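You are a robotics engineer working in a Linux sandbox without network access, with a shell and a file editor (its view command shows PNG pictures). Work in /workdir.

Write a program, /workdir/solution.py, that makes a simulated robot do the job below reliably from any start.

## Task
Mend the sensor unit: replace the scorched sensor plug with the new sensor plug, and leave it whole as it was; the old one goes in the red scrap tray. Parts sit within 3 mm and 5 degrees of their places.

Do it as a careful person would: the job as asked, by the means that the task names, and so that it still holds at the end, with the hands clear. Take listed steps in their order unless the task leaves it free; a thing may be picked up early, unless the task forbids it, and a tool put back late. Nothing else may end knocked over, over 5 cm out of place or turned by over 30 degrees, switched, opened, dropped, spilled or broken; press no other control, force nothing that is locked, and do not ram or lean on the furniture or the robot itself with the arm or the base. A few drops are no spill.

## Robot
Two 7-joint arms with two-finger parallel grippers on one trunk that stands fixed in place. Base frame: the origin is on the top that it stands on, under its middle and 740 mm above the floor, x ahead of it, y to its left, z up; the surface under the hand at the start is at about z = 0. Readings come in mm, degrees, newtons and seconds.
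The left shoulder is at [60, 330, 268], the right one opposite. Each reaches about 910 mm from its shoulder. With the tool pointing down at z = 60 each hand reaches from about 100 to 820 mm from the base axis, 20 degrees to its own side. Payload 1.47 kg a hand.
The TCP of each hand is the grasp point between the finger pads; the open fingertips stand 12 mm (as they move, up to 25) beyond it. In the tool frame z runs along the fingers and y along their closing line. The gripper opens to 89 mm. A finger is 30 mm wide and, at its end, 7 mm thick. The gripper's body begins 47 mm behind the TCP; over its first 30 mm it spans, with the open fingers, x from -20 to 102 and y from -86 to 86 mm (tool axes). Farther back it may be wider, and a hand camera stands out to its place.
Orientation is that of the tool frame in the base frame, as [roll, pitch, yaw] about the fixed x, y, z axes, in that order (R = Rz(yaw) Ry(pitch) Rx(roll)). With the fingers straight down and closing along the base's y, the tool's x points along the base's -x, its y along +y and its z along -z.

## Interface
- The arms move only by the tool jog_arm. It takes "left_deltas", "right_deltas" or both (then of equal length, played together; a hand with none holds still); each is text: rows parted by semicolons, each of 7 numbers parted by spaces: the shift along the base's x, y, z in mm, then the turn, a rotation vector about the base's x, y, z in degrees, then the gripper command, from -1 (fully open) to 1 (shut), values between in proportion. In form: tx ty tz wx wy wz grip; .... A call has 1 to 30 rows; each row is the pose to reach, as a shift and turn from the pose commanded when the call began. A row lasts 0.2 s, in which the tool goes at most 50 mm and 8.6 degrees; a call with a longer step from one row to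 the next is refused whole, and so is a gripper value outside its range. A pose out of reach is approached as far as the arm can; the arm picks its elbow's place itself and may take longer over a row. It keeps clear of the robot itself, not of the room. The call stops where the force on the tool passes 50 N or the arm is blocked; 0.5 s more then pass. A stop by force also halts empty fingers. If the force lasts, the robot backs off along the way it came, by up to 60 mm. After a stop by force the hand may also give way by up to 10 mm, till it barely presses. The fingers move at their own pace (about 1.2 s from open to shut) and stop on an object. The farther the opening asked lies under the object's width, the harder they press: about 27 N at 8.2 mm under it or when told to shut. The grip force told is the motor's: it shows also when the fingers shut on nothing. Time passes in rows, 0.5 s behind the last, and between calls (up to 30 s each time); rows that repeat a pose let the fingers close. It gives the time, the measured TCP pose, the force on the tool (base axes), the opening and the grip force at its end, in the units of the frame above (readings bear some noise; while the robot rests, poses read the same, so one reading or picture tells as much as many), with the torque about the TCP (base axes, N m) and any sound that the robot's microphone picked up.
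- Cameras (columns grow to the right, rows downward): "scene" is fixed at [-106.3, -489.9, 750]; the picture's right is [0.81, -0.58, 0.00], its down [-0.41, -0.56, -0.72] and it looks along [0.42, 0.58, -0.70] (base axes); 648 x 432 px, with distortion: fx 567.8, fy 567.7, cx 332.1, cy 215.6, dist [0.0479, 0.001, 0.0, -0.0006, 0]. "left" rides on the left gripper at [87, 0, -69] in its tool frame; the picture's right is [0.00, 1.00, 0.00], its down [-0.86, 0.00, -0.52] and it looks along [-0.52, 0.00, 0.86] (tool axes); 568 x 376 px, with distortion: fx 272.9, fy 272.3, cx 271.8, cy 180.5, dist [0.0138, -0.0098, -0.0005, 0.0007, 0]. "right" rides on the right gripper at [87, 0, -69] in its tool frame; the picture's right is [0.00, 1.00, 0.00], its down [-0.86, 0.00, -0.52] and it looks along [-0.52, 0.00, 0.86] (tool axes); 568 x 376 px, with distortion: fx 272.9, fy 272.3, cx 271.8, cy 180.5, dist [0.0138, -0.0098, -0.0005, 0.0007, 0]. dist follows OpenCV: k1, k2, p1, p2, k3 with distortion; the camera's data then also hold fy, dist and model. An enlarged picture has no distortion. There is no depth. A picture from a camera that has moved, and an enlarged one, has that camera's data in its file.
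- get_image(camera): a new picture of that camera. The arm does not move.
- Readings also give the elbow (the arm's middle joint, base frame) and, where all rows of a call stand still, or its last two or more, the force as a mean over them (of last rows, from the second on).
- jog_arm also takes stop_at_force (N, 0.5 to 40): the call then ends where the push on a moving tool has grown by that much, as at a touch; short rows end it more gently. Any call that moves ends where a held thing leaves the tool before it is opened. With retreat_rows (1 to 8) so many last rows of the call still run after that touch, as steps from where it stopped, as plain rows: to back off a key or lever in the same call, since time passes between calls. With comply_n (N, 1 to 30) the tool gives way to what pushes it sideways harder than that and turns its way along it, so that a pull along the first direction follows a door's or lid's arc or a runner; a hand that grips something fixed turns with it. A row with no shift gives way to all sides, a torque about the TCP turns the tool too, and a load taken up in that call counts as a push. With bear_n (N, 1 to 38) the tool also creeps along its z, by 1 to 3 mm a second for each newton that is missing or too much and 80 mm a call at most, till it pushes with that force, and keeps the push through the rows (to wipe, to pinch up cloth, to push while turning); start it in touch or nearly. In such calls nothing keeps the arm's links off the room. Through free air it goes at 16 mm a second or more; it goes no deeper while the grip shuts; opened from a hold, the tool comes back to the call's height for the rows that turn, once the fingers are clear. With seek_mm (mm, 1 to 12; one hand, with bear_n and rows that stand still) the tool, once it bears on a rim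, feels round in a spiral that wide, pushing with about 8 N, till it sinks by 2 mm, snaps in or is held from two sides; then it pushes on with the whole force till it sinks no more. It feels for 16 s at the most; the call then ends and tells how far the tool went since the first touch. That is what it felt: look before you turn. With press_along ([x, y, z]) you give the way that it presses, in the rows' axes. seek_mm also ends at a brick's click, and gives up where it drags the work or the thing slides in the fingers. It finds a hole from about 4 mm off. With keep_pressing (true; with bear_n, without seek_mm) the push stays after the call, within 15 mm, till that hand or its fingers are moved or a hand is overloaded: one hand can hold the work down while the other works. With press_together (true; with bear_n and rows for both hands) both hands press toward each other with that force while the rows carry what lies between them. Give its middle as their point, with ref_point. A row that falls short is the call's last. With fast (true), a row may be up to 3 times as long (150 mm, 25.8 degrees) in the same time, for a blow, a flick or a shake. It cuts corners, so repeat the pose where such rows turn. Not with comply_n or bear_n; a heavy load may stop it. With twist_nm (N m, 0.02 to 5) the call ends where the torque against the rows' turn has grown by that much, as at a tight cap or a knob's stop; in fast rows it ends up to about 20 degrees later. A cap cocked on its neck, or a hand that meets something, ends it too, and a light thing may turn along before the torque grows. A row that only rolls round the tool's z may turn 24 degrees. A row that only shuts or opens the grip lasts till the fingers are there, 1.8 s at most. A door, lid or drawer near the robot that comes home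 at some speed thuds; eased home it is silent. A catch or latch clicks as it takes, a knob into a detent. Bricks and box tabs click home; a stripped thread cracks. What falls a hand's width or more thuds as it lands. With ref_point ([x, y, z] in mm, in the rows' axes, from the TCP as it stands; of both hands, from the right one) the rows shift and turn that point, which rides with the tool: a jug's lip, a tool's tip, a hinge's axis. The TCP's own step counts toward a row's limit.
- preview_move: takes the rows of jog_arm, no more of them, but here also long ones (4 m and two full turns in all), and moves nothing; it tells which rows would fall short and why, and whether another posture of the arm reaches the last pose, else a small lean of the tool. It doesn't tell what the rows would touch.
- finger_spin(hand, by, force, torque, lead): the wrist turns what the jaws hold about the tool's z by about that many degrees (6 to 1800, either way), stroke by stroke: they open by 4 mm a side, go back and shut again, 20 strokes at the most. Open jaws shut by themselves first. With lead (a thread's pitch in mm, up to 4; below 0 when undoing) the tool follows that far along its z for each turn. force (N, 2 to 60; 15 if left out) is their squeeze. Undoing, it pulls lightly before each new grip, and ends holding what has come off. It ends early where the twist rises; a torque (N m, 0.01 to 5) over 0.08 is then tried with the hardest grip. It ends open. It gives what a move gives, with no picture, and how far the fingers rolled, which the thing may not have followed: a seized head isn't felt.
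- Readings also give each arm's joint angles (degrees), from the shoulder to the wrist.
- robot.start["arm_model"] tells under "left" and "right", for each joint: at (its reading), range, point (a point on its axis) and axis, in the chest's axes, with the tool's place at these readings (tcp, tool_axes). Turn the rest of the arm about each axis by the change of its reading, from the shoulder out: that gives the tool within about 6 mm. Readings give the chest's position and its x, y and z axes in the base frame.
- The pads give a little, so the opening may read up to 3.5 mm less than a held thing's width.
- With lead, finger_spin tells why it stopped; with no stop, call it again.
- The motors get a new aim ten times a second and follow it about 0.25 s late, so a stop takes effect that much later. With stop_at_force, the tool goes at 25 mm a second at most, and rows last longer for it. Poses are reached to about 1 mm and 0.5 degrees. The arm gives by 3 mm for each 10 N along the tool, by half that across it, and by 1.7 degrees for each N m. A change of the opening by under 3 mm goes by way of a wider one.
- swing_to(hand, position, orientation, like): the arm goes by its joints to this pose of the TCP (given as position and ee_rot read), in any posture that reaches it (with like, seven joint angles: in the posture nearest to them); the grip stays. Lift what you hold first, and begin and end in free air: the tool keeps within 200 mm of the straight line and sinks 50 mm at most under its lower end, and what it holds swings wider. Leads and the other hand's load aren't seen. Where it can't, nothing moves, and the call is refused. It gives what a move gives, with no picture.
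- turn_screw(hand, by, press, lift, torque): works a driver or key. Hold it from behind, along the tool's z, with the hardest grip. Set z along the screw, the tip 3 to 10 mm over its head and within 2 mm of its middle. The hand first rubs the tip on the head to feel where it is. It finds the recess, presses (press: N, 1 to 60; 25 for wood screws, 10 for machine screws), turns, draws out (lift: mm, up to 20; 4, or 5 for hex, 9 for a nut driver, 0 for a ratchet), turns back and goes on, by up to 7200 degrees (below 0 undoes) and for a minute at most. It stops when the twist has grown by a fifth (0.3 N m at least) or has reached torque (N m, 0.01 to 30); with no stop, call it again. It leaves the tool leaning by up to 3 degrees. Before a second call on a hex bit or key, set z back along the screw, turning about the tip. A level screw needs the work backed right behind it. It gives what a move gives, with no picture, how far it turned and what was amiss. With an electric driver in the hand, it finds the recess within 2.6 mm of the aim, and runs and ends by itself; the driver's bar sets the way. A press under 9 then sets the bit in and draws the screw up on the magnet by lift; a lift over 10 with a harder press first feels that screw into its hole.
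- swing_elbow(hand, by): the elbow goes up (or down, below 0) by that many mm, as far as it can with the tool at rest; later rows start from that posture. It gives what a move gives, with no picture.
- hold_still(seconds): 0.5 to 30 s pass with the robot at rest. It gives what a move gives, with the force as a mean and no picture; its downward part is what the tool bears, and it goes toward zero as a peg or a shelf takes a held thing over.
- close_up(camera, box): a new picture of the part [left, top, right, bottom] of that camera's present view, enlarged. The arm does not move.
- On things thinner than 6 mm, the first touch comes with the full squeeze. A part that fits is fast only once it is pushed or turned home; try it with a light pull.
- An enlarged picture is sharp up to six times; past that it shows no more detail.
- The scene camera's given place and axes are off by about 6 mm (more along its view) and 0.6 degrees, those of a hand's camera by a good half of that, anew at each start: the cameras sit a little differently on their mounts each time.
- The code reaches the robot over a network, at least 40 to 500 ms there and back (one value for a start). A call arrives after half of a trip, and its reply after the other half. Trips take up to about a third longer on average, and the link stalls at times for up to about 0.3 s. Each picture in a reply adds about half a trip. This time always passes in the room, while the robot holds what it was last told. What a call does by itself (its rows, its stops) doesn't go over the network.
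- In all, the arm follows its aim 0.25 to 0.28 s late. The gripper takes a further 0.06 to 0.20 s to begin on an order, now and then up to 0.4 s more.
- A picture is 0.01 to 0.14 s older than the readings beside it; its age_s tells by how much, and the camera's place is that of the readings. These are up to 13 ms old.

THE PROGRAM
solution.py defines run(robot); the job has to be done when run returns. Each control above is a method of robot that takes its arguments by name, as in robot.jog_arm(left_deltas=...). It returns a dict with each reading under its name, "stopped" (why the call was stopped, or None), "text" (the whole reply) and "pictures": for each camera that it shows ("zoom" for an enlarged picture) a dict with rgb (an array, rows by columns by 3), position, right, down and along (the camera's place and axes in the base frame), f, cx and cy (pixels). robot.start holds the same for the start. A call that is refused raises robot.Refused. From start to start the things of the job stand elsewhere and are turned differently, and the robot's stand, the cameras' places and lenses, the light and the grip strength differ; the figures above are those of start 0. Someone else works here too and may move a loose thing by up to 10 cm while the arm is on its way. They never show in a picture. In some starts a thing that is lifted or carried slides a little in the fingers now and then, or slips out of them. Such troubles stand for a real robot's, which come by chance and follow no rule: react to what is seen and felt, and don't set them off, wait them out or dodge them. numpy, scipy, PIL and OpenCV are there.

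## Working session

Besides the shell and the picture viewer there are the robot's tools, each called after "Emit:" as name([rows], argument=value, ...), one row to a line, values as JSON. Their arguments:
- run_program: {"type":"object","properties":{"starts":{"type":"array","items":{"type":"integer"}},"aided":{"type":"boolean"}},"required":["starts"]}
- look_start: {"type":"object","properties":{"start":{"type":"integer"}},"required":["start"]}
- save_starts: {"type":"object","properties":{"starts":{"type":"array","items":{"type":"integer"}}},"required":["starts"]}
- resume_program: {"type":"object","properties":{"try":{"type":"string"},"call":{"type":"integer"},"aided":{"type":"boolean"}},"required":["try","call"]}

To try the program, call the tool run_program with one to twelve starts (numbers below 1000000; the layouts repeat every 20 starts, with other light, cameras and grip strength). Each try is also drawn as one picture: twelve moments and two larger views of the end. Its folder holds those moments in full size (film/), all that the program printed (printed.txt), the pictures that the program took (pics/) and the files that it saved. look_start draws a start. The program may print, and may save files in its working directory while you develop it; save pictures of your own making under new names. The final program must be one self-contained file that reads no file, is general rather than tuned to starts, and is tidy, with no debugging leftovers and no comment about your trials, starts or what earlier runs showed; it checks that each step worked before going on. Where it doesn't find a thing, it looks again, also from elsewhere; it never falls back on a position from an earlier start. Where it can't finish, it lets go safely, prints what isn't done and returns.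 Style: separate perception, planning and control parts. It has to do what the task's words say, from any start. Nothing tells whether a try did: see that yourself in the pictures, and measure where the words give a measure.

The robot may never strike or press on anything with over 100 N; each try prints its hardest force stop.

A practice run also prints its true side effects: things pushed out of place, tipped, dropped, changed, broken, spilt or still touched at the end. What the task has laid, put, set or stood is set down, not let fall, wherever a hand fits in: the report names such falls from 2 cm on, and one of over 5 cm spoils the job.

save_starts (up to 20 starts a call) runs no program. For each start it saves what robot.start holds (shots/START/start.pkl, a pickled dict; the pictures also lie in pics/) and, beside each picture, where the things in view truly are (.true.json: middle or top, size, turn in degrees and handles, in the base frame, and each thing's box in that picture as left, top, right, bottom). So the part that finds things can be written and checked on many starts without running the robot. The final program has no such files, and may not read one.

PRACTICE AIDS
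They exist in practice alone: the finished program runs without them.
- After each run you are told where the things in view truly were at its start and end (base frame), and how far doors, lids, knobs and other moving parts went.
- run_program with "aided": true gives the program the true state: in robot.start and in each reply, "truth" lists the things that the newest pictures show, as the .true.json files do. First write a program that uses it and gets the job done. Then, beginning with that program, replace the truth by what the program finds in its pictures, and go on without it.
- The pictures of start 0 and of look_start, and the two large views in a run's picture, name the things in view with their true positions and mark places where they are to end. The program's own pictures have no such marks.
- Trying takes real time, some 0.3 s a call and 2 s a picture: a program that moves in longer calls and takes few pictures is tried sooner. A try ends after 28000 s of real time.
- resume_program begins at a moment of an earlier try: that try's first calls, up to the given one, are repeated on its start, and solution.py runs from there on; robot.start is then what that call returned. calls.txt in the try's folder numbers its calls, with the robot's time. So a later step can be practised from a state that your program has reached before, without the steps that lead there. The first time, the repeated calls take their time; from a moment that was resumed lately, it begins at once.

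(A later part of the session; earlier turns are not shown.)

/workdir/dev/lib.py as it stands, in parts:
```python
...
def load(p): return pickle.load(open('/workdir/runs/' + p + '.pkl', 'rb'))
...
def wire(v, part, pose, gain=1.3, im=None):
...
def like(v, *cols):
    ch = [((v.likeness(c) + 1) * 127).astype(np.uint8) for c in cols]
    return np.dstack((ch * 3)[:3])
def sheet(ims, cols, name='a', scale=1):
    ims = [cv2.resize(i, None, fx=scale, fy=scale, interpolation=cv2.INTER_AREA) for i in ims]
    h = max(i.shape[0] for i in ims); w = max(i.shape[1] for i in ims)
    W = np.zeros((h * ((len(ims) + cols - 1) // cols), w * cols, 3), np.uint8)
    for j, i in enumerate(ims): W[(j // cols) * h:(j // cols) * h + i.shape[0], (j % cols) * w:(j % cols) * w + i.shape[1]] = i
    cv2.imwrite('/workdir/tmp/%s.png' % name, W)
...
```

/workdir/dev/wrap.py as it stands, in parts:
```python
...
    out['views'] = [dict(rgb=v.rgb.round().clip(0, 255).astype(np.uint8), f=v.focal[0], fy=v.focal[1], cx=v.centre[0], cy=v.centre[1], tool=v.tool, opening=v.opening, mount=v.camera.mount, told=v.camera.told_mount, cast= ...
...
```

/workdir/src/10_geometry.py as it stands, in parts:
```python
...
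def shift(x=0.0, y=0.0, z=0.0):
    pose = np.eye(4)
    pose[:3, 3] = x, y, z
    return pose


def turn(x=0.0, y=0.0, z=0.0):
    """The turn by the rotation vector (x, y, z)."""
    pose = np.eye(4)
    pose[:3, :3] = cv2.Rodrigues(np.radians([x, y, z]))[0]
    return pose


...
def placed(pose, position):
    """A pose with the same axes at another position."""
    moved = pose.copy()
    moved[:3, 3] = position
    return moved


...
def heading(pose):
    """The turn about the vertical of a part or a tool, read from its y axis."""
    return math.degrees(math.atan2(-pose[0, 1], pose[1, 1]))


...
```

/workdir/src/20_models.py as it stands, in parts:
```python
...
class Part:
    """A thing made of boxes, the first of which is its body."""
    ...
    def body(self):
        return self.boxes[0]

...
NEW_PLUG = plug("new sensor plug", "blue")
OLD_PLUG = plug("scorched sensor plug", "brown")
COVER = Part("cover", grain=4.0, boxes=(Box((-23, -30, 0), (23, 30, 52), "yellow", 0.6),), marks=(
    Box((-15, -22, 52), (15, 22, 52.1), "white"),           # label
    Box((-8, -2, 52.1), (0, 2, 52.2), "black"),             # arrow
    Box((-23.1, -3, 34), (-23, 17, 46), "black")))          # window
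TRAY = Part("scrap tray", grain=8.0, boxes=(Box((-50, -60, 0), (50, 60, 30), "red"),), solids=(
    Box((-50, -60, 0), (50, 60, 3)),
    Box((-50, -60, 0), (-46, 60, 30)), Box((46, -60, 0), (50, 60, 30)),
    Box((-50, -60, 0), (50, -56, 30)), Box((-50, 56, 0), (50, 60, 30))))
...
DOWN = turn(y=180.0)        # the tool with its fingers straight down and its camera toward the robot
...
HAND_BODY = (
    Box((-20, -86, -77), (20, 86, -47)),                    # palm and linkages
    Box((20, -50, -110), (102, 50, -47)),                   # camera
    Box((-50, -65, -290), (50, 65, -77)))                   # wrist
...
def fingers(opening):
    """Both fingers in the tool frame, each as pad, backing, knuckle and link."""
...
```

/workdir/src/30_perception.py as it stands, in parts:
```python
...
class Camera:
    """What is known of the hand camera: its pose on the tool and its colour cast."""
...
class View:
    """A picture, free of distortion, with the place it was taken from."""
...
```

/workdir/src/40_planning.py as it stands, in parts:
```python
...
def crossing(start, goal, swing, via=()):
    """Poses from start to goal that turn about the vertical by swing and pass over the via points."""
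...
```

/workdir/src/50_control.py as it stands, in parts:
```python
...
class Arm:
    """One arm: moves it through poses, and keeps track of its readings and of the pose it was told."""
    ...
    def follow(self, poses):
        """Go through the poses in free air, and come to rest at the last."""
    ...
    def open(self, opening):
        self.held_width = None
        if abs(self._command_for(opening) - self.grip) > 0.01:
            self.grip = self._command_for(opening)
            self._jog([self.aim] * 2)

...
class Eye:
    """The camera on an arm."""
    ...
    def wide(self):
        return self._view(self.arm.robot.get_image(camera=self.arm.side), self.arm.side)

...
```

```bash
            if views and slope(direction(tool) @ direction(views[0].tool)) < 22.0:
                continue
            if self.scene.hides(point + 200.0 * direction(tool), point + 25.0 * direction(tool), (part,)):
                continue
            if self.go_to(tool):
                views.append(self.eye.close(point, part.size / 2 + 30.0))
                if len(views) == 2:
                    break
        return views

    def likely_spots(self, part):
        """Where to look for a part: where it was last, then wherever wide views show its colour."""
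        last = part.centre(self.scene.poses[part])
        yield last
        for tool in wide_viewpoints(last):
            if self.go_to(tool):
                spots = sorted(self.sightings(part, self.eye.wide()), key=lambda spot: np.linalg.norm(spot - last))
                yield from [spot for spot in spots[:3] if np.linalg.norm(spot - last) < 300.0]

    def find(self, part):
        """Measure where a loose part now is."""
        tried = []
        for spot in self.likely_spots(part):
            earlier = sum(np.linalg.norm(spot - other) < 30.0 for other in tried)
            if earlier >= 4:
                continue
            tried.append(spot)
            first_heading = (heading(self.arm.aim), 60.0, 150.0, 0.0)[earlier]
            views = self.close_views(part, spot, first_heading)
            pose = locate(part, views, spot) if len(views) == 2 else None
            if pose is not None and part.bottom(pose) > -3.0:
                self.scene.poses[part] = pose
                return pose
        raise Unfinished(f"the {part.name} is nowhere to be seen")

    def find_tray(self):
        """Measure where the tray now is; returns how far that is from where it was."""
        last = self.scene.poses[TRAY]
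        for tool in itertools.chain([None], wide_viewpoints(last[:3, 3])):
            if tool is None or self.go_to(tool):
                pose = self.standing(TRAY, [self.eye.wide()])
                if pose is not None:
                    self.scene.poses[TRAY] = pose
                    return distance_between(last, pose)
        raise Unfinished("the scrap tray is nowhere to be seen")

    # ---- handling

    def pick(self, grips, tries=12):
        """Pick the part up with the first of the grips that can be reached. False if none can."""
        for approach in itertools.islice(approaches(self.scene, grips), tries):
            route = self.route_to(approach.start, [approach.goal])
            if route is not None:
                break
        else:
            return False
        grip, part = approach.grip, approach.grip.part
        pose = self.scene.poses[part]
        self.arm.open(approach.opening)
        self.arm.follow(route)
        if not is_still_at(part, self.eye.close(part.centre(pose), part.size / 2 + 15.0), pose):
            raise Setback(f"the {part.name} is no longer where it was")
        if self.arm.feel(approach.goal, force=6.0, step=3.0):
            raise Setback(f"the fingers met something on their way to the {part.name}")
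        if not self.arm.shut_on(grip.width):
            raise Setback(f"the fingers did not close on the {part.name}")
        self.load = grip
        self.arm.latched = False
        if self.arm.feel(shift(z=12.0) @ self.arm.aim, force=25.0, step=2.0):
            self.release()
            raise Setback(f"the {part.name} does not come free")
        return True

    def pick_fitting(self, part):
        """Pick the part up so that it can be pressed home, if it stands and there is room for that."""
        def awkwardness(grip):
            tool = grip.tool_for(self.scene.poses[part])
            return abs(wrap(heading(tool) - 40.0))

        return self.pick(sorted(fitting_grips(part), key=awkwardness))

    def pick_anyhow(self, part, upright):
        pose = self.scene.poses[part]
        if not (slope(pose[2, 2]) < 30.0 and self.pick_fitting(part)) and not self.pick(grips_to_move(part, pose, upright)):
            raise Setback(f"there is no way to grip the {part.name}")

    def release(self):
        """Open the fingers and draw them back from the part."""
        grip, self.load = self.load, None
        self.scene.poses[grip.part] = grip.part_for(self.arm.pose)
        self.arm.open(min(grip.width + 16.0, FULL_OPENING))
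        back = fingertip(self.arm.opening) - apply(invert(grip.tool), grip.part.corners)[:, 2].min() + 12.0
        self.arm.follow([self.arm.aim @ shift(z=-back)])

    def hover(self, spots, upright, height):
        """Carry the load to that height over the first spot that suits; returns the pose to set it down in."""
        for tool in itertools.islice(set_down_poses(self.scene, self.load, spots, heading(self.arm.aim), upright), 40):
            if self.go_to(shift(z=height) @ tool, [tool]):
                return tool
        raise Setback(f"there is no place to set the {self.load.part.name} down")

    def set_down(self, tool):
        """Lower the load till it touches, and let it go if that is at the height expected."""
        touched = (self.arm.feel(shift(z=20.0) @ tool, force=3.5, step=4.0)
                   or self.arm.feel(shift(z=-10.0) @ tool, force=3.5, step=1.5))
        if not touched or self.arm.pose[2, 3] > tool[2, 3] + 19.0:
            raise Setback(f"the {self.load.part.name} did not touch down where it should")
        self.release()

    def put_on_table(self):
        """Set the load down on a free spot, as nearly upright as its grip allows."""
        part = self.load.part
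        self.set_down(self.hover(free_spots(self.scene, part, self.arm.pose[:3, 3]), True, 28.0))

    def recover(self):
        """After a setback: end with an empty hand, clear of everything."""
        if self.load is not None and self.arm.opening > 3.0:
            self.arm.held_width = self.arm.opening
            try:
                self.arm.feel(shift(z=15.0) @ self.arm.aim, force=25.0, step=3.0)
                self.put_on_table()
                return
            except Setback:
                self.arm.held_width = None
                if self.load is not None and self.arm.opening > 3.0:
                    self.arm.feel(placed(self.arm.aim, (*self.arm.aim[:2, 3], 20.0)), force=3.5, step=2.0)
        if self.load is not None:
            part, pose = self.load.part, self.load.part_for(self.arm.pose)
            self.scene.poses[part] = shift(*part.centre(pose)[:2], self.scene.height_under(pose, part))
            self.load = None
        self.arm.open(min(max(self.arm.opening + 16.0, 40.0), FULL_OPENING))
        self.rise(max(150.0 - self.arm.aim[2, 3], 20.0))


class Repair(Worker):
    """The job, step by step."""

    ATTEMPTS = 7

    def __init__(self, robot):
        super().__init__(robot)
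        self.idle_arm = Arm(robot, "right")
        self.seats = {}
        self.to_do = ["take the cover off", "put the scorched plug in the scrap tray",
                      "fit the new plug", "put the cover back"]

    def do(self):
        self.clear_the_hands()
        self.survey()
        self.measure_unit()
        self.bring(COVER, self.is_aside, self.put_aside)
        self.measure_socket()
        self.bring(OLD_PLUG, self.is_scrapped, self.scrap)
        for part in (NEW_PLUG, COVER):
            self.find(part)
            self.bring(part, self.is_seated, self.fit)
        self.withdraw()

    def bring(self, part, is_done, deliver):
        """Deliver a part, just measured, again and again till a fresh look shows that the step is done."""
        for _ in range(self.ATTEMPTS):
            try:
                deliver(part)
            except Setback as setback:
                print(f"Trying again: {setback}.")
                self.recover()
            self.find(part)
            if is_done(part):
                print(f"Done: {self.to_do.pop(0)}.")
                return
        raise Unfinished(f"the {part.name} did not get to its place")

    # ---- getting ready

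    def clear_the_hands(self):
        """Lift both hands over all that stands on the table, and take the right one out of the way."""
        for arm in (self.arm, self.idle_arm):
            arm.follow([placed(arm.aim, (*arm.aim[:2, 3], 370.0))])
        self.idle_arm.follow([placed(self.idle_arm.aim, (250.0, -600.0, 380.0))])

    def survey(self):
        """Find the things from above, looking from more places while any is missing."""
        wanted = {COVER: COVER_SEAT_HEIGHT, TRAY: 0.0, NEW_PLUG: 0.0}
        views = self.scene.overviews
        self.arm.open(4.0)
        for tools in [SURVEY_POSES] + [[tool] for tool in SPARE_SURVEY_POSES]:
            fresh = [self.eye.wide() for tool in tools if self.go_to(tool)]
            if not fresh:
                continue
            if not views:
                self.eye.camera.balance(fresh)
                self.note(LEAFLET, locate_leaflet(fresh))
            views += fresh
            for part in [part for part in wanted if part not in self.scene.poses]:
                self.note(part, self.standing(part, fresh, wanted[part]))
            missing = [part.name for part in wanted if part not in self.scene.poses]
            if not missing:
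                return
        raise Unfinished("not found: " + ", ".join(part.name for part in wanted if part not in self.scene.poses))

    def note(self, part, pose):
        if pose is not None:
            self.scene.poses[part] = pose

    def measure_unit(self):
        """Measure the closed unit from all round, which also calibrates the camera."""
        guess = self.scene.poses[COVER]
        self.scene.poses[UNIT] = guess @ shift(z=-COVER_SEAT_HEIGHT)
        self.arm.open(FULL_OPENING)
        for order in (1, -1):
            views = [self.eye.close(COVER.centre(guess), 58.0) for group in calibration_viewpoints(guess)
                     if any(self.go_to(tool) for tool in group[::order])]
            seat = calibrate(self.eye.camera, views, guess) if len(views) >= 3 else None
            if seat is not None:
                self.seats[COVER] = self.scene.poses[COVER] = seat
                self.scene.poses[UNIT] = seat @ shift(z=-COVER_SEAT_HEIGHT)
                self.scene.poses[OLD_PLUG] = self.scene.poses[UNIT] @ shift(z=PLUG_SEAT_HEIGHT)
                return
        raise Unfinished("the unit could not be measured")

    def measure_socket(self):
        """The new plug is to sit as the old one does."""
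        seat = self.scene.poses[UNIT] @ shift(z=PLUG_SEAT_HEIGHT)
        old = self.find(OLD_PLUG)
        is_turned = distance_between(old, seat) < 4.0 and angle_between(old, seat) > 160.0
        self.seats[NEW_PLUG] = seat @ turn(z=180.0 * is_turned)

    # ---- the steps and their checks

    def put_aside(self, part):
        self.pick_anyhow(part, upright=True)
        self.put_on_table()

    def is_aside(self, part):
        pose = self.scene.poses[part]
        return part.bottom(pose) < 4.0 and self.scene.gaps(apply(pose, part.surface.points), (part, OLD_PLUG)).min() > 20.0

    def scrap(self, part):
        self.pick_anyhow(part, upright=False)
        for _ in range(4):
            tool = self.hover([apply(self.scene.poses[TRAY], (0.0, 0.0, TRAY_FLOOR))], False, 65.0)
            above = self.arm.aim
            if self.find_tray() < 10.0 and distance_between(above, self.arm.aim) < 1.0:
                self.set_down(tool)
                return
        raise Setback("the scrap tray does not stay in its place")

    def is_scrapped(self, part):
        self.find_tray()
        return TRAY_ROOM.distance(apply(invert(self.scene.poses[TRAY]), part.centre(self.scene.poses[part]))) == 0.0

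    def fit(self, part):
        """Press the part home; or, if it cannot be gripped for that as it lies, stand it where it can."""
        if not (slope(self.scene.poses[part][2, 2]) < 30.0 and self.pick_fitting(part)):
            if not self.pick(grips_to_move(part, self.scene.poses[part], True)):
                raise Setback(f"there is no way to grip the {part.name}")
            self.put_on_table()
            return
        seat = self.seats[part]
        clear, entry = (65.0, 14.0) if part is COVER else (22.0, 9.0)
        if not self.go_to(self.load.tool_for(seat @ shift(z=clear)), [self.load.tool_for(seat)]):
            raise Setback(f"there is no way to bring the {part.name} to its seat")
        for _ in range(3):
            self.measure_load()
            self.arm.follow([self.load.tool_for(seat @ shift(z=clear))])
            if not self.arm.feel(self.load.tool_for(seat @ shift(z=entry)), force=5.0, step=4.0):
                self.arm.feel(self.load.tool_for(seat @ shift(z=-4.0)), force=6.0, step=1.0)
                if not self.arm.latched:
                    self.arm.press_down(force=15.0, seek=3.0)
            if self.arm.latched:
                self.release()
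                return
            self.arm.feel(shift(z=12.0) @ self.arm.aim, force=25.0, step=2.0)
            self.arm.follow([self.load.tool_for(seat @ shift(z=clear))])
        raise Setback(f"the {part.name} did not click home")

    def measure_load(self):
        """See how the part really sits between the fingers."""
        grip, part = self.load, self.load.part
        expected = grip.part_for(self.arm.pose)
        middle = apply(expected, part.corners.mean(axis=0))
        pose = locate_held(part, self.eye.close(middle, part.size / 2 + 8.0), expected)
        if pose is None or angle_between(pose, expected) > 12.0:
            raise Setback(f"the {part.name} does not sit well in the fingers")
        self.load = Grip(part, invert(pose) @ self.arm.pose, grip.width, grip.area)

    def is_seated(self, part):
        pose, seat = self.scene.poses[part], self.seats[part]
        off = np.linalg.norm(part.centre(pose) - part.centre(seat))
        return self.arm.latched and off < 2.0 and angle_between(pose, seat) < 5.0

    def withdraw(self):
        self.rise(max(260.0 - self.arm.aim[2, 3], 20.0))


def run(robot):
    repair = Repair(robot)
    try:
        repair.do()
    except (Unfinished, Setback) as trouble:
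        print(f"Stopped: {trouble}. Not done: {'; '.join(repair.to_do) or 'draw the hand clear'}.")
        try:
            repair.recover()
        except Setback as setback:
            print(f"The hand could not be drawn clear: {setback}.")
E
python - <<'E'
s=open('/workdir/src/40_planning.py').read()
s=s.replace('''    def hides(self, eye, point, without=()):''','''    def height_under(self, pose, part):
        """The height of what lies under a part's body."""
        line = np.array([(*part.centre(pose)[:2], height) for height in range(60)])
        return float(line[self.gaps(line, (part,)) == 0.0, 2].max(initial=0.0))

    def hides(self, eye, point, without=()):''')
open('/workdir/src/40_planning.py','w').write(s)
E
cat > dev/wrap.py <<'E'


# ---------------- development wrapper (not part of the final program)
import pickle as _pickle, time as _time, builtins as _b, traceback as _tb
_S = {'truth': None, 't': 0.0, 'n': 0, 'calls': 0, 'pv': 0}
_NAMES = {COVER: 'unit cover', NEW_PLUG: 'new sensor plug', OLD_PLUG: 'scorched sensor plug', TRAY: 'red scrap tray'}
def _log(*a):
    with open('log.txt', 'a') as f: f.write('%6.1f #%d ' % (_S['t'], _S['calls']) + ' '.join(map(str, a)) + '\n')
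def print(*a): _log('>>', *a)
def _true(part):
    T = _S['truth']
    if not T: return None
    for t in T if isinstance(T, list) else T['things']:
        if t['name'] == _NAMES.get(part) and 'centre' in t: return t
def _desc(part, pose):
    if pose is None: return 'None'
    mid = {COVER: (0, 0, 26), TRAY: (0, 0, 15)}.get(part, (-1, 0, 19))
    c = apply(pose, mid); t = _true(part)
    s = '%s hd %.1f lean %.1f' % (np.round(c, 1), heading(pose), slope(pose[2, 2]))
    if t: s += ' | err %s yaw %.0f tilt %s' % (np.round(c - t['centre'], 1), wrap(heading(pose) - t['yaw'] - 90), t['tilt'])
    return s
def _dump(tag, **kw):
    _S['n'] += 1
    for v in kw.get('views', []): v._likeness = {}
    out = {k: v for k, v in kw.items() if k != 'views'}
    out['views'] = [dict(rgb=v.rgb.round().clip(0, 255).astype(np.uint8), f=v.focal[0], fy=v.focal[1], cx=v.centre[0], cy=v.centre[1], tool=v.tool, opening=v.opening, mount=v.camera.mount, told=v.camera.told_mount, cast=v.camera.cast) for v in kw.get('views', [])]
    out['truth'] = _S['truth']
    _pickle.dump(out, open('%02d_%s.pkl' % (_S['n'], tag), 'wb'))
    return _S['n']
class _Proxy:
    def __init__(s, r): s._r = r; s.start = r.start; s.Refused = r.Refused
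    def __getattr__(s, n):
        f = getattr(s._r, n)
        def call(**kw):
            rep = f(**kw); _S['calls'] += 1
            if rep.get('truth'): _S['truth'] = rep['truth']
            if 't' in rep: _S['t'] = rep['t']
            if n == 'preview_move':
                _S['pv'] += 1
                if 'every row is in reach' not in rep['text']: _log('   preview:', rep['text'][:110].replace('\n', ' '))
            else:
                extra = [l[:90] for l in rep['text'].split('\n') if l.startswith(('heard', 'stopped', 'the left'))]
                if extra: _log('  ', n, {k: v for k, v in kw.items() if 'deltas' not in k and k != 'press_along'}, rep.get('left_position'), 'w', rep.get('left_grip_width'), 'F', rep.get('left_force'), extra)
            return rep
        return call
def _spy(name, show):
    f = globals()[name]
    def g(*a, **k):
        t0 = _time.time(); r = f(*a, **k); show(r, _time.time() - t0, *a); return r
    globals()[name] = g
_spy('locate', lambda r, dt, part, views, point: _log('locate', part.name[:8], _desc(part, r), [round(share_of(part, [v], r), 2) for v in views] if r is not None else np.round(point), '%.1fs' % dt, _dump('locate', part=part.name, views=views, point=point, pose=r)))
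_spy('locate_held', lambda r, dt, part, view, exp: _log('held', part.name[:8], _desc(part, r), r is not None and (round(share_of(part, [view], r), 2), np.round((invert(exp) @ r)[:3, 3], 1), round(angle_between(exp, r), 1)), _dump('held', part=part.name, views=[view], expected=exp, pose=r)))
_spy('is_still_at', lambda r, dt, part, view, pose: _log('still', r, round(share_of(part, [view], pose), 2), _dump('still', part=part.name, views=[view], pose=pose)))
_spy('calibrate', lambda r, dt, cam, views, guess: _log('calib', _desc(COVER, r), np.round((invert(cam.told_mount) @ cam.mount)[:3, 3], 1), len(views), '%.1fs' % dt, _dump('calib', views=views, guess=guess, pose=r)))
_spy('locate_leaflet', lambda r, dt, views: _log('leaflet', r is not None and np.round([*r[:2, 3], heading(r)]), '%.1fs' % dt, _dump('survey', views=views, pose=r)))
_standing = Worker.standing
def _st(self, part, views, height=0.0):
    r = _standing(self, part, views, height)
    _log('standing', part.name[:8], _desc(part, r), r is not None and [round(share_of(part, [v], r), 2) for v in views], len(views) == 1 and _dump('standing', part=part.name, views=views, pose=r)); return r
Worker.standing = _st
_shut = Arm.shut_on
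def _sh(self, width):
    r = _shut(self, width); _log('shut', width, self.opening, np.round(self.pose[:3, 3], 1), 'hd %.0f tilt %.0f' % (heading(self.pose), slope(-self.pose[2, 2]))); return r
Arm.shut_on = _sh
_run = run
def run(robot):
    t0 = _time.time()
    try: _run(_Proxy(robot))
    except Exception: _log(_tb.format_exc()); raise
    _log('END real %.0fs previews %d' % (_time.time() - t0, _S['pv']))
E
cat > build.sh <<'E'
#!/bin/sh
cd /workdir
if [ "$1" = final ]; then cat src/*.py > solution.py; else cat src/*.py dev/wrap.py $1 > solution.py; fi
python -c "import runpy; runpy.run_path('solution.py')" && wc -l solution.py
E
chmod +x build.sh; ./build.sh; grep -c snap runs/010_*/log.txt | tr '\n' ' '
```

```text
1514 solution.py
runs/010_start10/log.txt:1 runs/010_start12/log.txt:2 runs/010_start14/log.txt:2 runs/010_start15/log.txt:2 runs/010_start18/log.txt:2 runs/010_start19/log.txt:0 runs/010_start22/log.txt:2 runs/010_start23/log.txt:0 runs/010_start27/log.txt:2 runs/010_start28/log.txt:2 runs/010_start4/log.txt:2 runs/010_start5/log.txt:2 
```

Emit:
run_program(starts=[0], aided=true)

```text
start 0: the program ran to its end; ended at 392 s after 306 calls; force stops 0; side effects: none; picture: runs/011_start0/film.png
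truly, at the start (base frame, mm): new sensor plug middle [350.0, 173.0, 19.0], turned -55.0 degrees; unit cover middle [205.0, -40.0, 58.0], turned -90.0 degrees; sensor unit leaflet middle [450.0, -81.0, 133.0], turned -96.0 degrees; red scrap tray middle [215.0, -240.0, 15.0], turned -90.0 degrees; sensor board middle [267.0, -423.0, 17.0], turned -91.0 degrees; sensor board middle [267.0, -497.0, 17.0], turned -87.0 degrees; board rest middle [225.0, -460.0, 6.0], turned -90.0 degrees
truly, at the end (base frame, mm): new sensor plug middle [298.0, 60.0, 19.0], turned -90.0 degrees; unit cover middle [220.0, 140.0, 26.0], turned -90.0 degrees; scorched sensor plug middle [217.0, -245.0, 23.0], turned -90.0 degrees; red scrap tray top [215.0, -240.0, 3.0], turned -90.0 degrees; sensor unit leaflet middle [450.0, -81.0, 133.0], turned -96.0 degrees; sensor board middle [267.0, -497.0, 17.0], turned -87.0 degrees; sensor board middle [183.0, -497.0, 17.0], turned -93.0 degrees; board carrier middle [200.0, -720.0, 31.0], turned -90.0 degrees; clamp bar middle [320.0, -720.0, 17.0], turned -90.0 degrees; red scrap tray middle [215.0, -240.0, 15.0], turned -90.0 degrees; bar rest middle [320.0, -720.0, 6.0], turned -90.0 degrees; board rest middle [225.0, -460.0, 6.0], turned -90.0 degrees; carrier leaflet middle [504.0, -720.0, 133.0], turned -90.0 degrees; sensor board middle [267.0, -423.0, 17.0], turned -91.0 degrees; sensor board middle [183.0, -423.0, 17.0], turned -88.0 degrees
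```

```bash
cd /workdir && cut -c1-200 runs/011_start0/log.txt | head -60; wc -l src/*
```

```text
  19.0 #16    preview: left hand would fall short: row 1 (row 1: the arm is stretched; short by 49.0 mm and 0.0 degrees; no clear pos
  19.0 #17    preview: left hand would fall short: row 2, 3 (row 2: the arm is stretched; short by 48.0 mm and 0.0 degrees; no clear 
  19.0 #17 leaflet [355. -70.  -6.] 2.5s 1
  19.0 #17 standing cover [205.6 -42.8  58. ] hd 0.2 lean 0.0 | err [ 0.6 -2.8  0. ] yaw 0 tilt 0 [0.96, 0.36] False
  19.0 #17 standing scrap tr [ 214.6 -244.1   15. ] hd 1.1 lean 0.0 [0.11, 0.89] False
  19.0 #17 standing new sens [349.8 171.4  19. ] hd 33.6 lean 0.0 | err [-0.2 -1.6  0. ] yaw -1 tilt 0 [0.12, 0.51] False
  46.5 #35 calib [205. -40.  58.] hd 0.0 lean 0.0 | err [0. 0. 0.] yaw 0 tilt 0 [ 1.  -0.7 -1.2] 4 1.8s 2
  52.1 #40 still True 0.97 3
  56.8 #42 shut 60 60.1 [205.2 -40.   78.6] hd 0 tilt 0
  58.6 #43    jog_arm {'stop_at_force': 25.0} [205.3, -39.9, 90.9] w 60.1 F [0.2, -0.2, -0.8] ['heard: pop']
  69.2 #48    jog_arm {'stop_at_force': 3.5} [220.4, 139.9, 46.4] w 60.1 F [0.0, 0.2, 0.9] ['stopped in row 16 (left hand): the force on the tool changed by as much as was asked; the ']
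  78.9 #59 locate cover [219.8 139.9  26.1] hd 0.1 lean 0.2 | err [-0.2 -0.1  0.1] yaw 0 tilt 0 [0.96, 0.91] 1.7s 4
  78.9 #59 >> Done: take the cover off.
  88.9 #68 locate scorched [203.2 -40.   56.9] hd -0.3 lean 5.8 | err [-0.8  0.  -2.1] yaw -0 tilt 0 [0.63, 0.73] 1.3s 5
  97.9 #73 still False 0.47 6
  97.9 #73 >> Trying again: the scorched sensor plug is no longer where it was.
 107.5 #84 locate scorched [204.1 -40.1  59. ] hd 0.4 lean 0.7 | err [ 0.1 -0.1  0. ] yaw 0 tilt 0 [0.54, 0.65] 1.4s 7
 107.5 #85 standing scrap tr None False 8
 113.6 #89 standing scrap tr [ 217.2 -244.6   15. ] hd -180.0 lean 0.0 | err [ 2.2 -4.6  0. ] yaw -180 tilt 0 [0.96] 9
 119.5 #95 still True 0.52 10
 124.8 #97 shut 24 23.8 [205.2 -39.8  72.5] hd 0 tilt 1
 126.5 #98    jog_arm {'stop_at_force': 25.0} [205.4, -40.2, 83.7] w 23.8 F [-0.4, 0.4, -0.5] ['heard: pop']
 131.1 #102 standing scrap tr [ 221.4 -237.8   15. ] hd -0.4 lean 0.0 | err [6.4 2.2 0. ] yaw -0 tilt 0 [0.87] 11
 138.2 #104    jog_arm {'stop_at_force': 3.5} [218.1, -244.8, 36.8] w 23.8 F [-0.3, 0.0, 0.2] ['stopped in row 16 (left hand): the force on the tool changed by as much as was asked; the ']
 142.0 #108    preview: left hand would fall short: row 1 (row 1: the arm would meet the other arm; short by 41.0 mm and 0.0 degrees; 
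 142.0 #109    preview: left hand would fall short: row 3 (row 3: the arm would meet the other arm; short by 18.0 mm and 0.0 degrees; 
 148.3 #117 locate scorched [ 216.9 -245.3   22.3] hd 0.7 lean 0.4 | err [-0.1 -0.3 -0.7] yaw 1 tilt 0 [0.62, 0.54] 1.3s 12
 148.3 #118 standing scrap tr [ 211.4 -238.1   15. ] hd 0.0 lean 0.0 | err [-3.6  1.9  0. ] yaw 0 tilt 0 [0.88] 13
 148.3 #118 >> Done: put the scorched plug in the scrap tray.
 160.1 #126 locate new sens [349.9 173.   19.8] hd 34.6 lean 0.1 | err [-0.1 -0.   0.8] yaw -0 tilt 0 [0.6, 0.58] 1.2s 14
 166.8 #131 still True 0.54 15
 172.2 #133 shut 12.000000000000004 3.6 [352.  173.5  38.8] hd -56 tilt 0
 172.2 #133 >> Trying again: the fingers did not close on the new sensor plug.
 182.6 #144 locate new sens [350.1 174.1  19.8] hd 34.2 lean 0.3 | err [0.1 0.1 0.8] yaw 0 tilt 0 [0.54, 0.66] 1.4s 16
 189.5 #149 still True 0.66 17
 194.9 #151 shut 12.000000000000004 3.6 [351.6 174.3  39.1] hd -56 tilt 0
 194.9 #151 >> Trying again: the fingers did not close on the new sensor plug.
 206.3 #163 locate new sens [350.4 173.9  19.4] hd 34.4 lean 0.4 | err [-0.6 -0.1  0.4] yaw 0 tilt 0 [0.53, 0.66] 1.3s 18
 213.3 #168 still True 0.6 19
 218.3 #170 shut 12.000000000000004 11.9 [351.9 174.5  36.2] hd -55 tilt 0
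 227.7 #176    jog_arm {'stop_at_force': 3.5} [360.9, 219.8, 36.0] w 11.9 F [0.4, 0.6, 0.3] ['stopped in row 16 (left hand): the force on the tool changed by as much as was asked; the ']
 237.2 #187 locate new sens [359.4 219.7  19.4] hd 34.4 lean 0.2 | err [-0.6  0.7  0.4] yaw -1 tilt 0 [0.53, 0.67] 1.3s 20
 244.4 #192 still True 0.54 21
 249.7 #194 shut 24 23.9 [360.8 220.4  33.1] hd 35 tilt 0
 257.4 #199 held new sens None False 22
 257.4 #199 >> Trying again: the new sensor plug does not sit well in the fingers.
 267.9 #205    jog_arm {'stop_at_force': 3.5} [300.3, 59.7, 33.1] w 23.9 F [-0.1, 0.4, 0.1] ['stopped in row 15 (left hand): the force on the tool changed by as much as was asked; the ']
 277.5 #216 locate new sens [298.9  59.5  19.4] hd -0.1 lean 0.3 | err [-0.1 -0.5  0.4] yaw -0 tilt 0 [0.57, 0.59] 1.3s 23
 282.6 #221 still True 0.56 24
 287.9 #223 shut 24 24.3 [300.1  59.8  33.5] hd 0 tilt 0
 293.8 #228 held new sens None False 25
 293.8 #228 >> Trying again: the new sensor plug does not sit well in the fingers.
 304.5 #234    jog_arm {'stop_at_force': 3.5} [300.0, 59.8, 33.4] w 24.3 F [-1.3, -0.3, -0.1] ['stopped in row 15 (left hand): the force on the tool changed by as much as was asked; the ']
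 314.0 #245 locate new sens [299.1  59.8  19. ] hd 0.2 lean 0.5 | err [ 0.1 -0.2  0. ] yaw 0 tilt 0 [0.58, 0.58] 1.4s 26
 319.2 #250 still True 0.53 27
 324.4 #252 shut 24 23.8 [300.3  59.7  32.4] hd 0 tilt 1
 330.3 #257 held new sens None False 28
 330.3 #257 >> Trying again: the new sensor plug does not sit well in the fingers.
 340.9 #263    jog_arm {'stop_at_force': 3.5} [300.2, 59.6, 32.4] w 23.8 F [-0.1, 0.0, 0.0] ['stopped in row 15 (left hand): the force on the tool changed by as much as was asked; the ']
 350.4 #274 locate new sens [298.8  59.1  19.4] hd -0.3 lean 0.4 | err [-0.2  0.1  0.4] yaw -0 tilt 0 [0.57, 0.57] 1.2s 29
  143 src/10_geometry.py
  117 src/20_models.py
  379 src/30_perception.py
  282 src/40_planning.py
  156 src/50_control.py
  367 src/60_task.py
 1444 total
```

```bash
cd /workdir && cat >> dev/lib.py <<'E'
PARTS={p.name:p for p in (COVER,NEW_PLUG,OLD_PLUG,TRAY)}
def dump(run, n):
    d = pickle.load(open(glob.glob('/workdir/runs/%s/%02d_*.pkl' % (run, n))[0], 'rb')); vs = []
    for p in d['views']:
        cam = Camera.__new__(Camera); cam.mount, cam.told_mount, cam.cast = p['mount'], p['told'], p['cast']
        vs.append(View(p, cam, p['tool'], p['opening']))
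    d['views'] = vs; d['part'] = PARTS.get(d.get('part'), COVER); return d
E
cat > dev/show.py <<'E'
exec(open('/workdir/dev/lib.py').read())
ims=[]
for a in sys.argv[1:]:
    run,ns=a.split(':')
    for n in ns.split(','):
        d=dump(run,int(n)); part=d['part']; pose=d.get('pose'); pose=d.get('expected') if pose is None else pose
        for v in d['views'][:2]:
            ims.append(wire(v,part,pose,1.6)); ims.append(like(v,part.body.colour,'white' if part is COVER else 'ribbon','black'))
sheet(ims,4,scale=0.75)
E
python dev/show.py 011_start0:5,14,22,6
```

```text
(no output)
```

View /workdir/tmp/a.png

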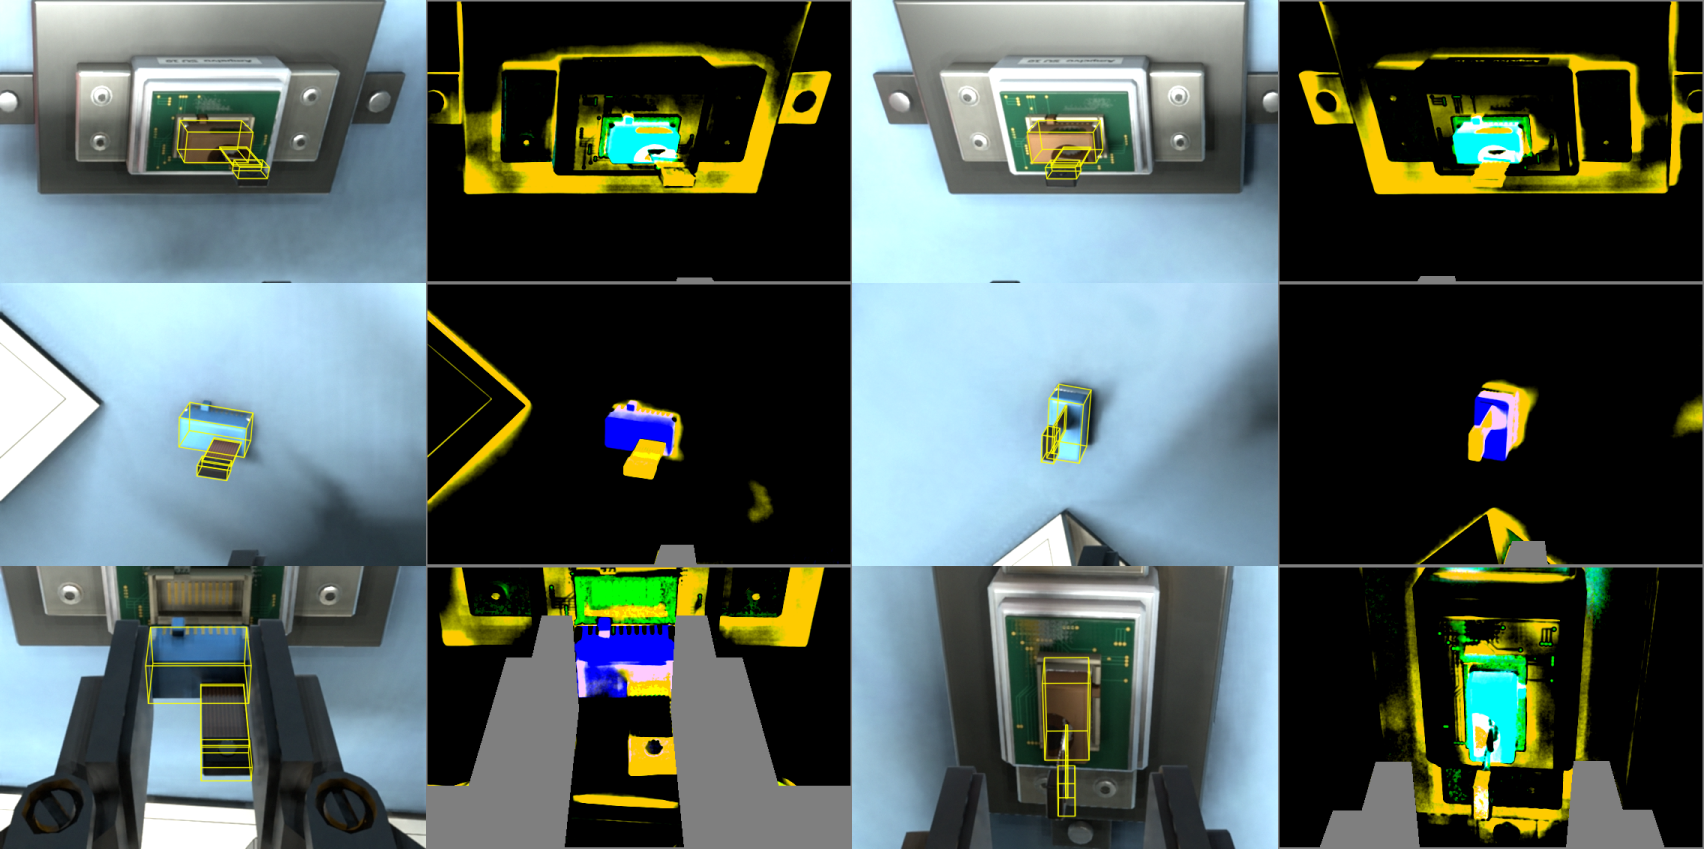

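```bash
cd /workdir && cat > dev/e8.py <<'E'


def run(robot):
    arm = Arm(robot, 'left'); right = Arm(robot, 'right')
    for a in (arm, right): a.follow([placed(a.aim, (*a.aim[:2, 3], 370.0))])
    right.follow([shift(330, -130, 420) @ turn(z=90) @ turn(y=-35) @ DOWN])
    eye = Eye(right); vs = []
    for yaw, w in ((90, 88.8), (90, 40), (90, 10), (0, 40), (180, 40)):
        arm.open(w); arm.follow(crossing(arm.aim, shift(330, 200, 330) @ turn(z=yaw) @ DOWN, yaw - heading(arm.aim)))
        _dump('hand', views=[eye.wide()], pose=arm.pose, w=arm.opening)
E
./build.sh dev/e8.py
```

```text
1524 solution.py
```

Emit:
run_program(starts=[0], aided=true)

```text
start 0: the program ran to its end; ended at 35 s after 24 calls; force stops 0; side effects: none; picture: runs/012_start0/film.png
truly, at the start (base frame, mm): new sensor plug middle [350.0, 173.0, 19.0], turned -55.0 degrees; unit cover middle [205.0, -40.0, 58.0], turned -90.0 degrees; sensor unit leaflet middle [450.0, -81.0, 133.0], turned -96.0 degrees; red scrap tray middle [215.0, -240.0, 15.0], turned -90.0 degrees; sensor board middle [267.0, -423.0, 17.0], turned -91.0 degrees; sensor board middle [267.0, -497.0, 17.0], turned -87.0 degrees; board rest middle [225.0, -460.0, 6.0], turned -90.0 degrees
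truly, at the end (base frame, mm): new sensor plug middle [350.0, 173.0, 19.0], turned -55.0 degrees; unit cover middle [205.0, -40.0, 58.0], turned -90.0 degrees; sensor unit leaflet middle [450.0, -81.0, 133.0], turned -96.0 degrees; red scrap tray middle [215.0, -240.0, 15.0], turned -90.0 degrees
```

```bash
cd /workdir && cat > dev/t10.py <<'E'
exec(open('/workdir/dev/lib.py').read())
ims=[]
for n in range(1,6):
    d=dump('012_start0',n); v=d['views'][0]
    P=Part('h',tuple(HAND_BODY)+tuple(fingers(d['w'])),2)
    im=wire(v,P,d['pose'],1.3); ims.append(im)
sheet(ims,3)
E
python dev/t10.py
```

```text
(no output)
```

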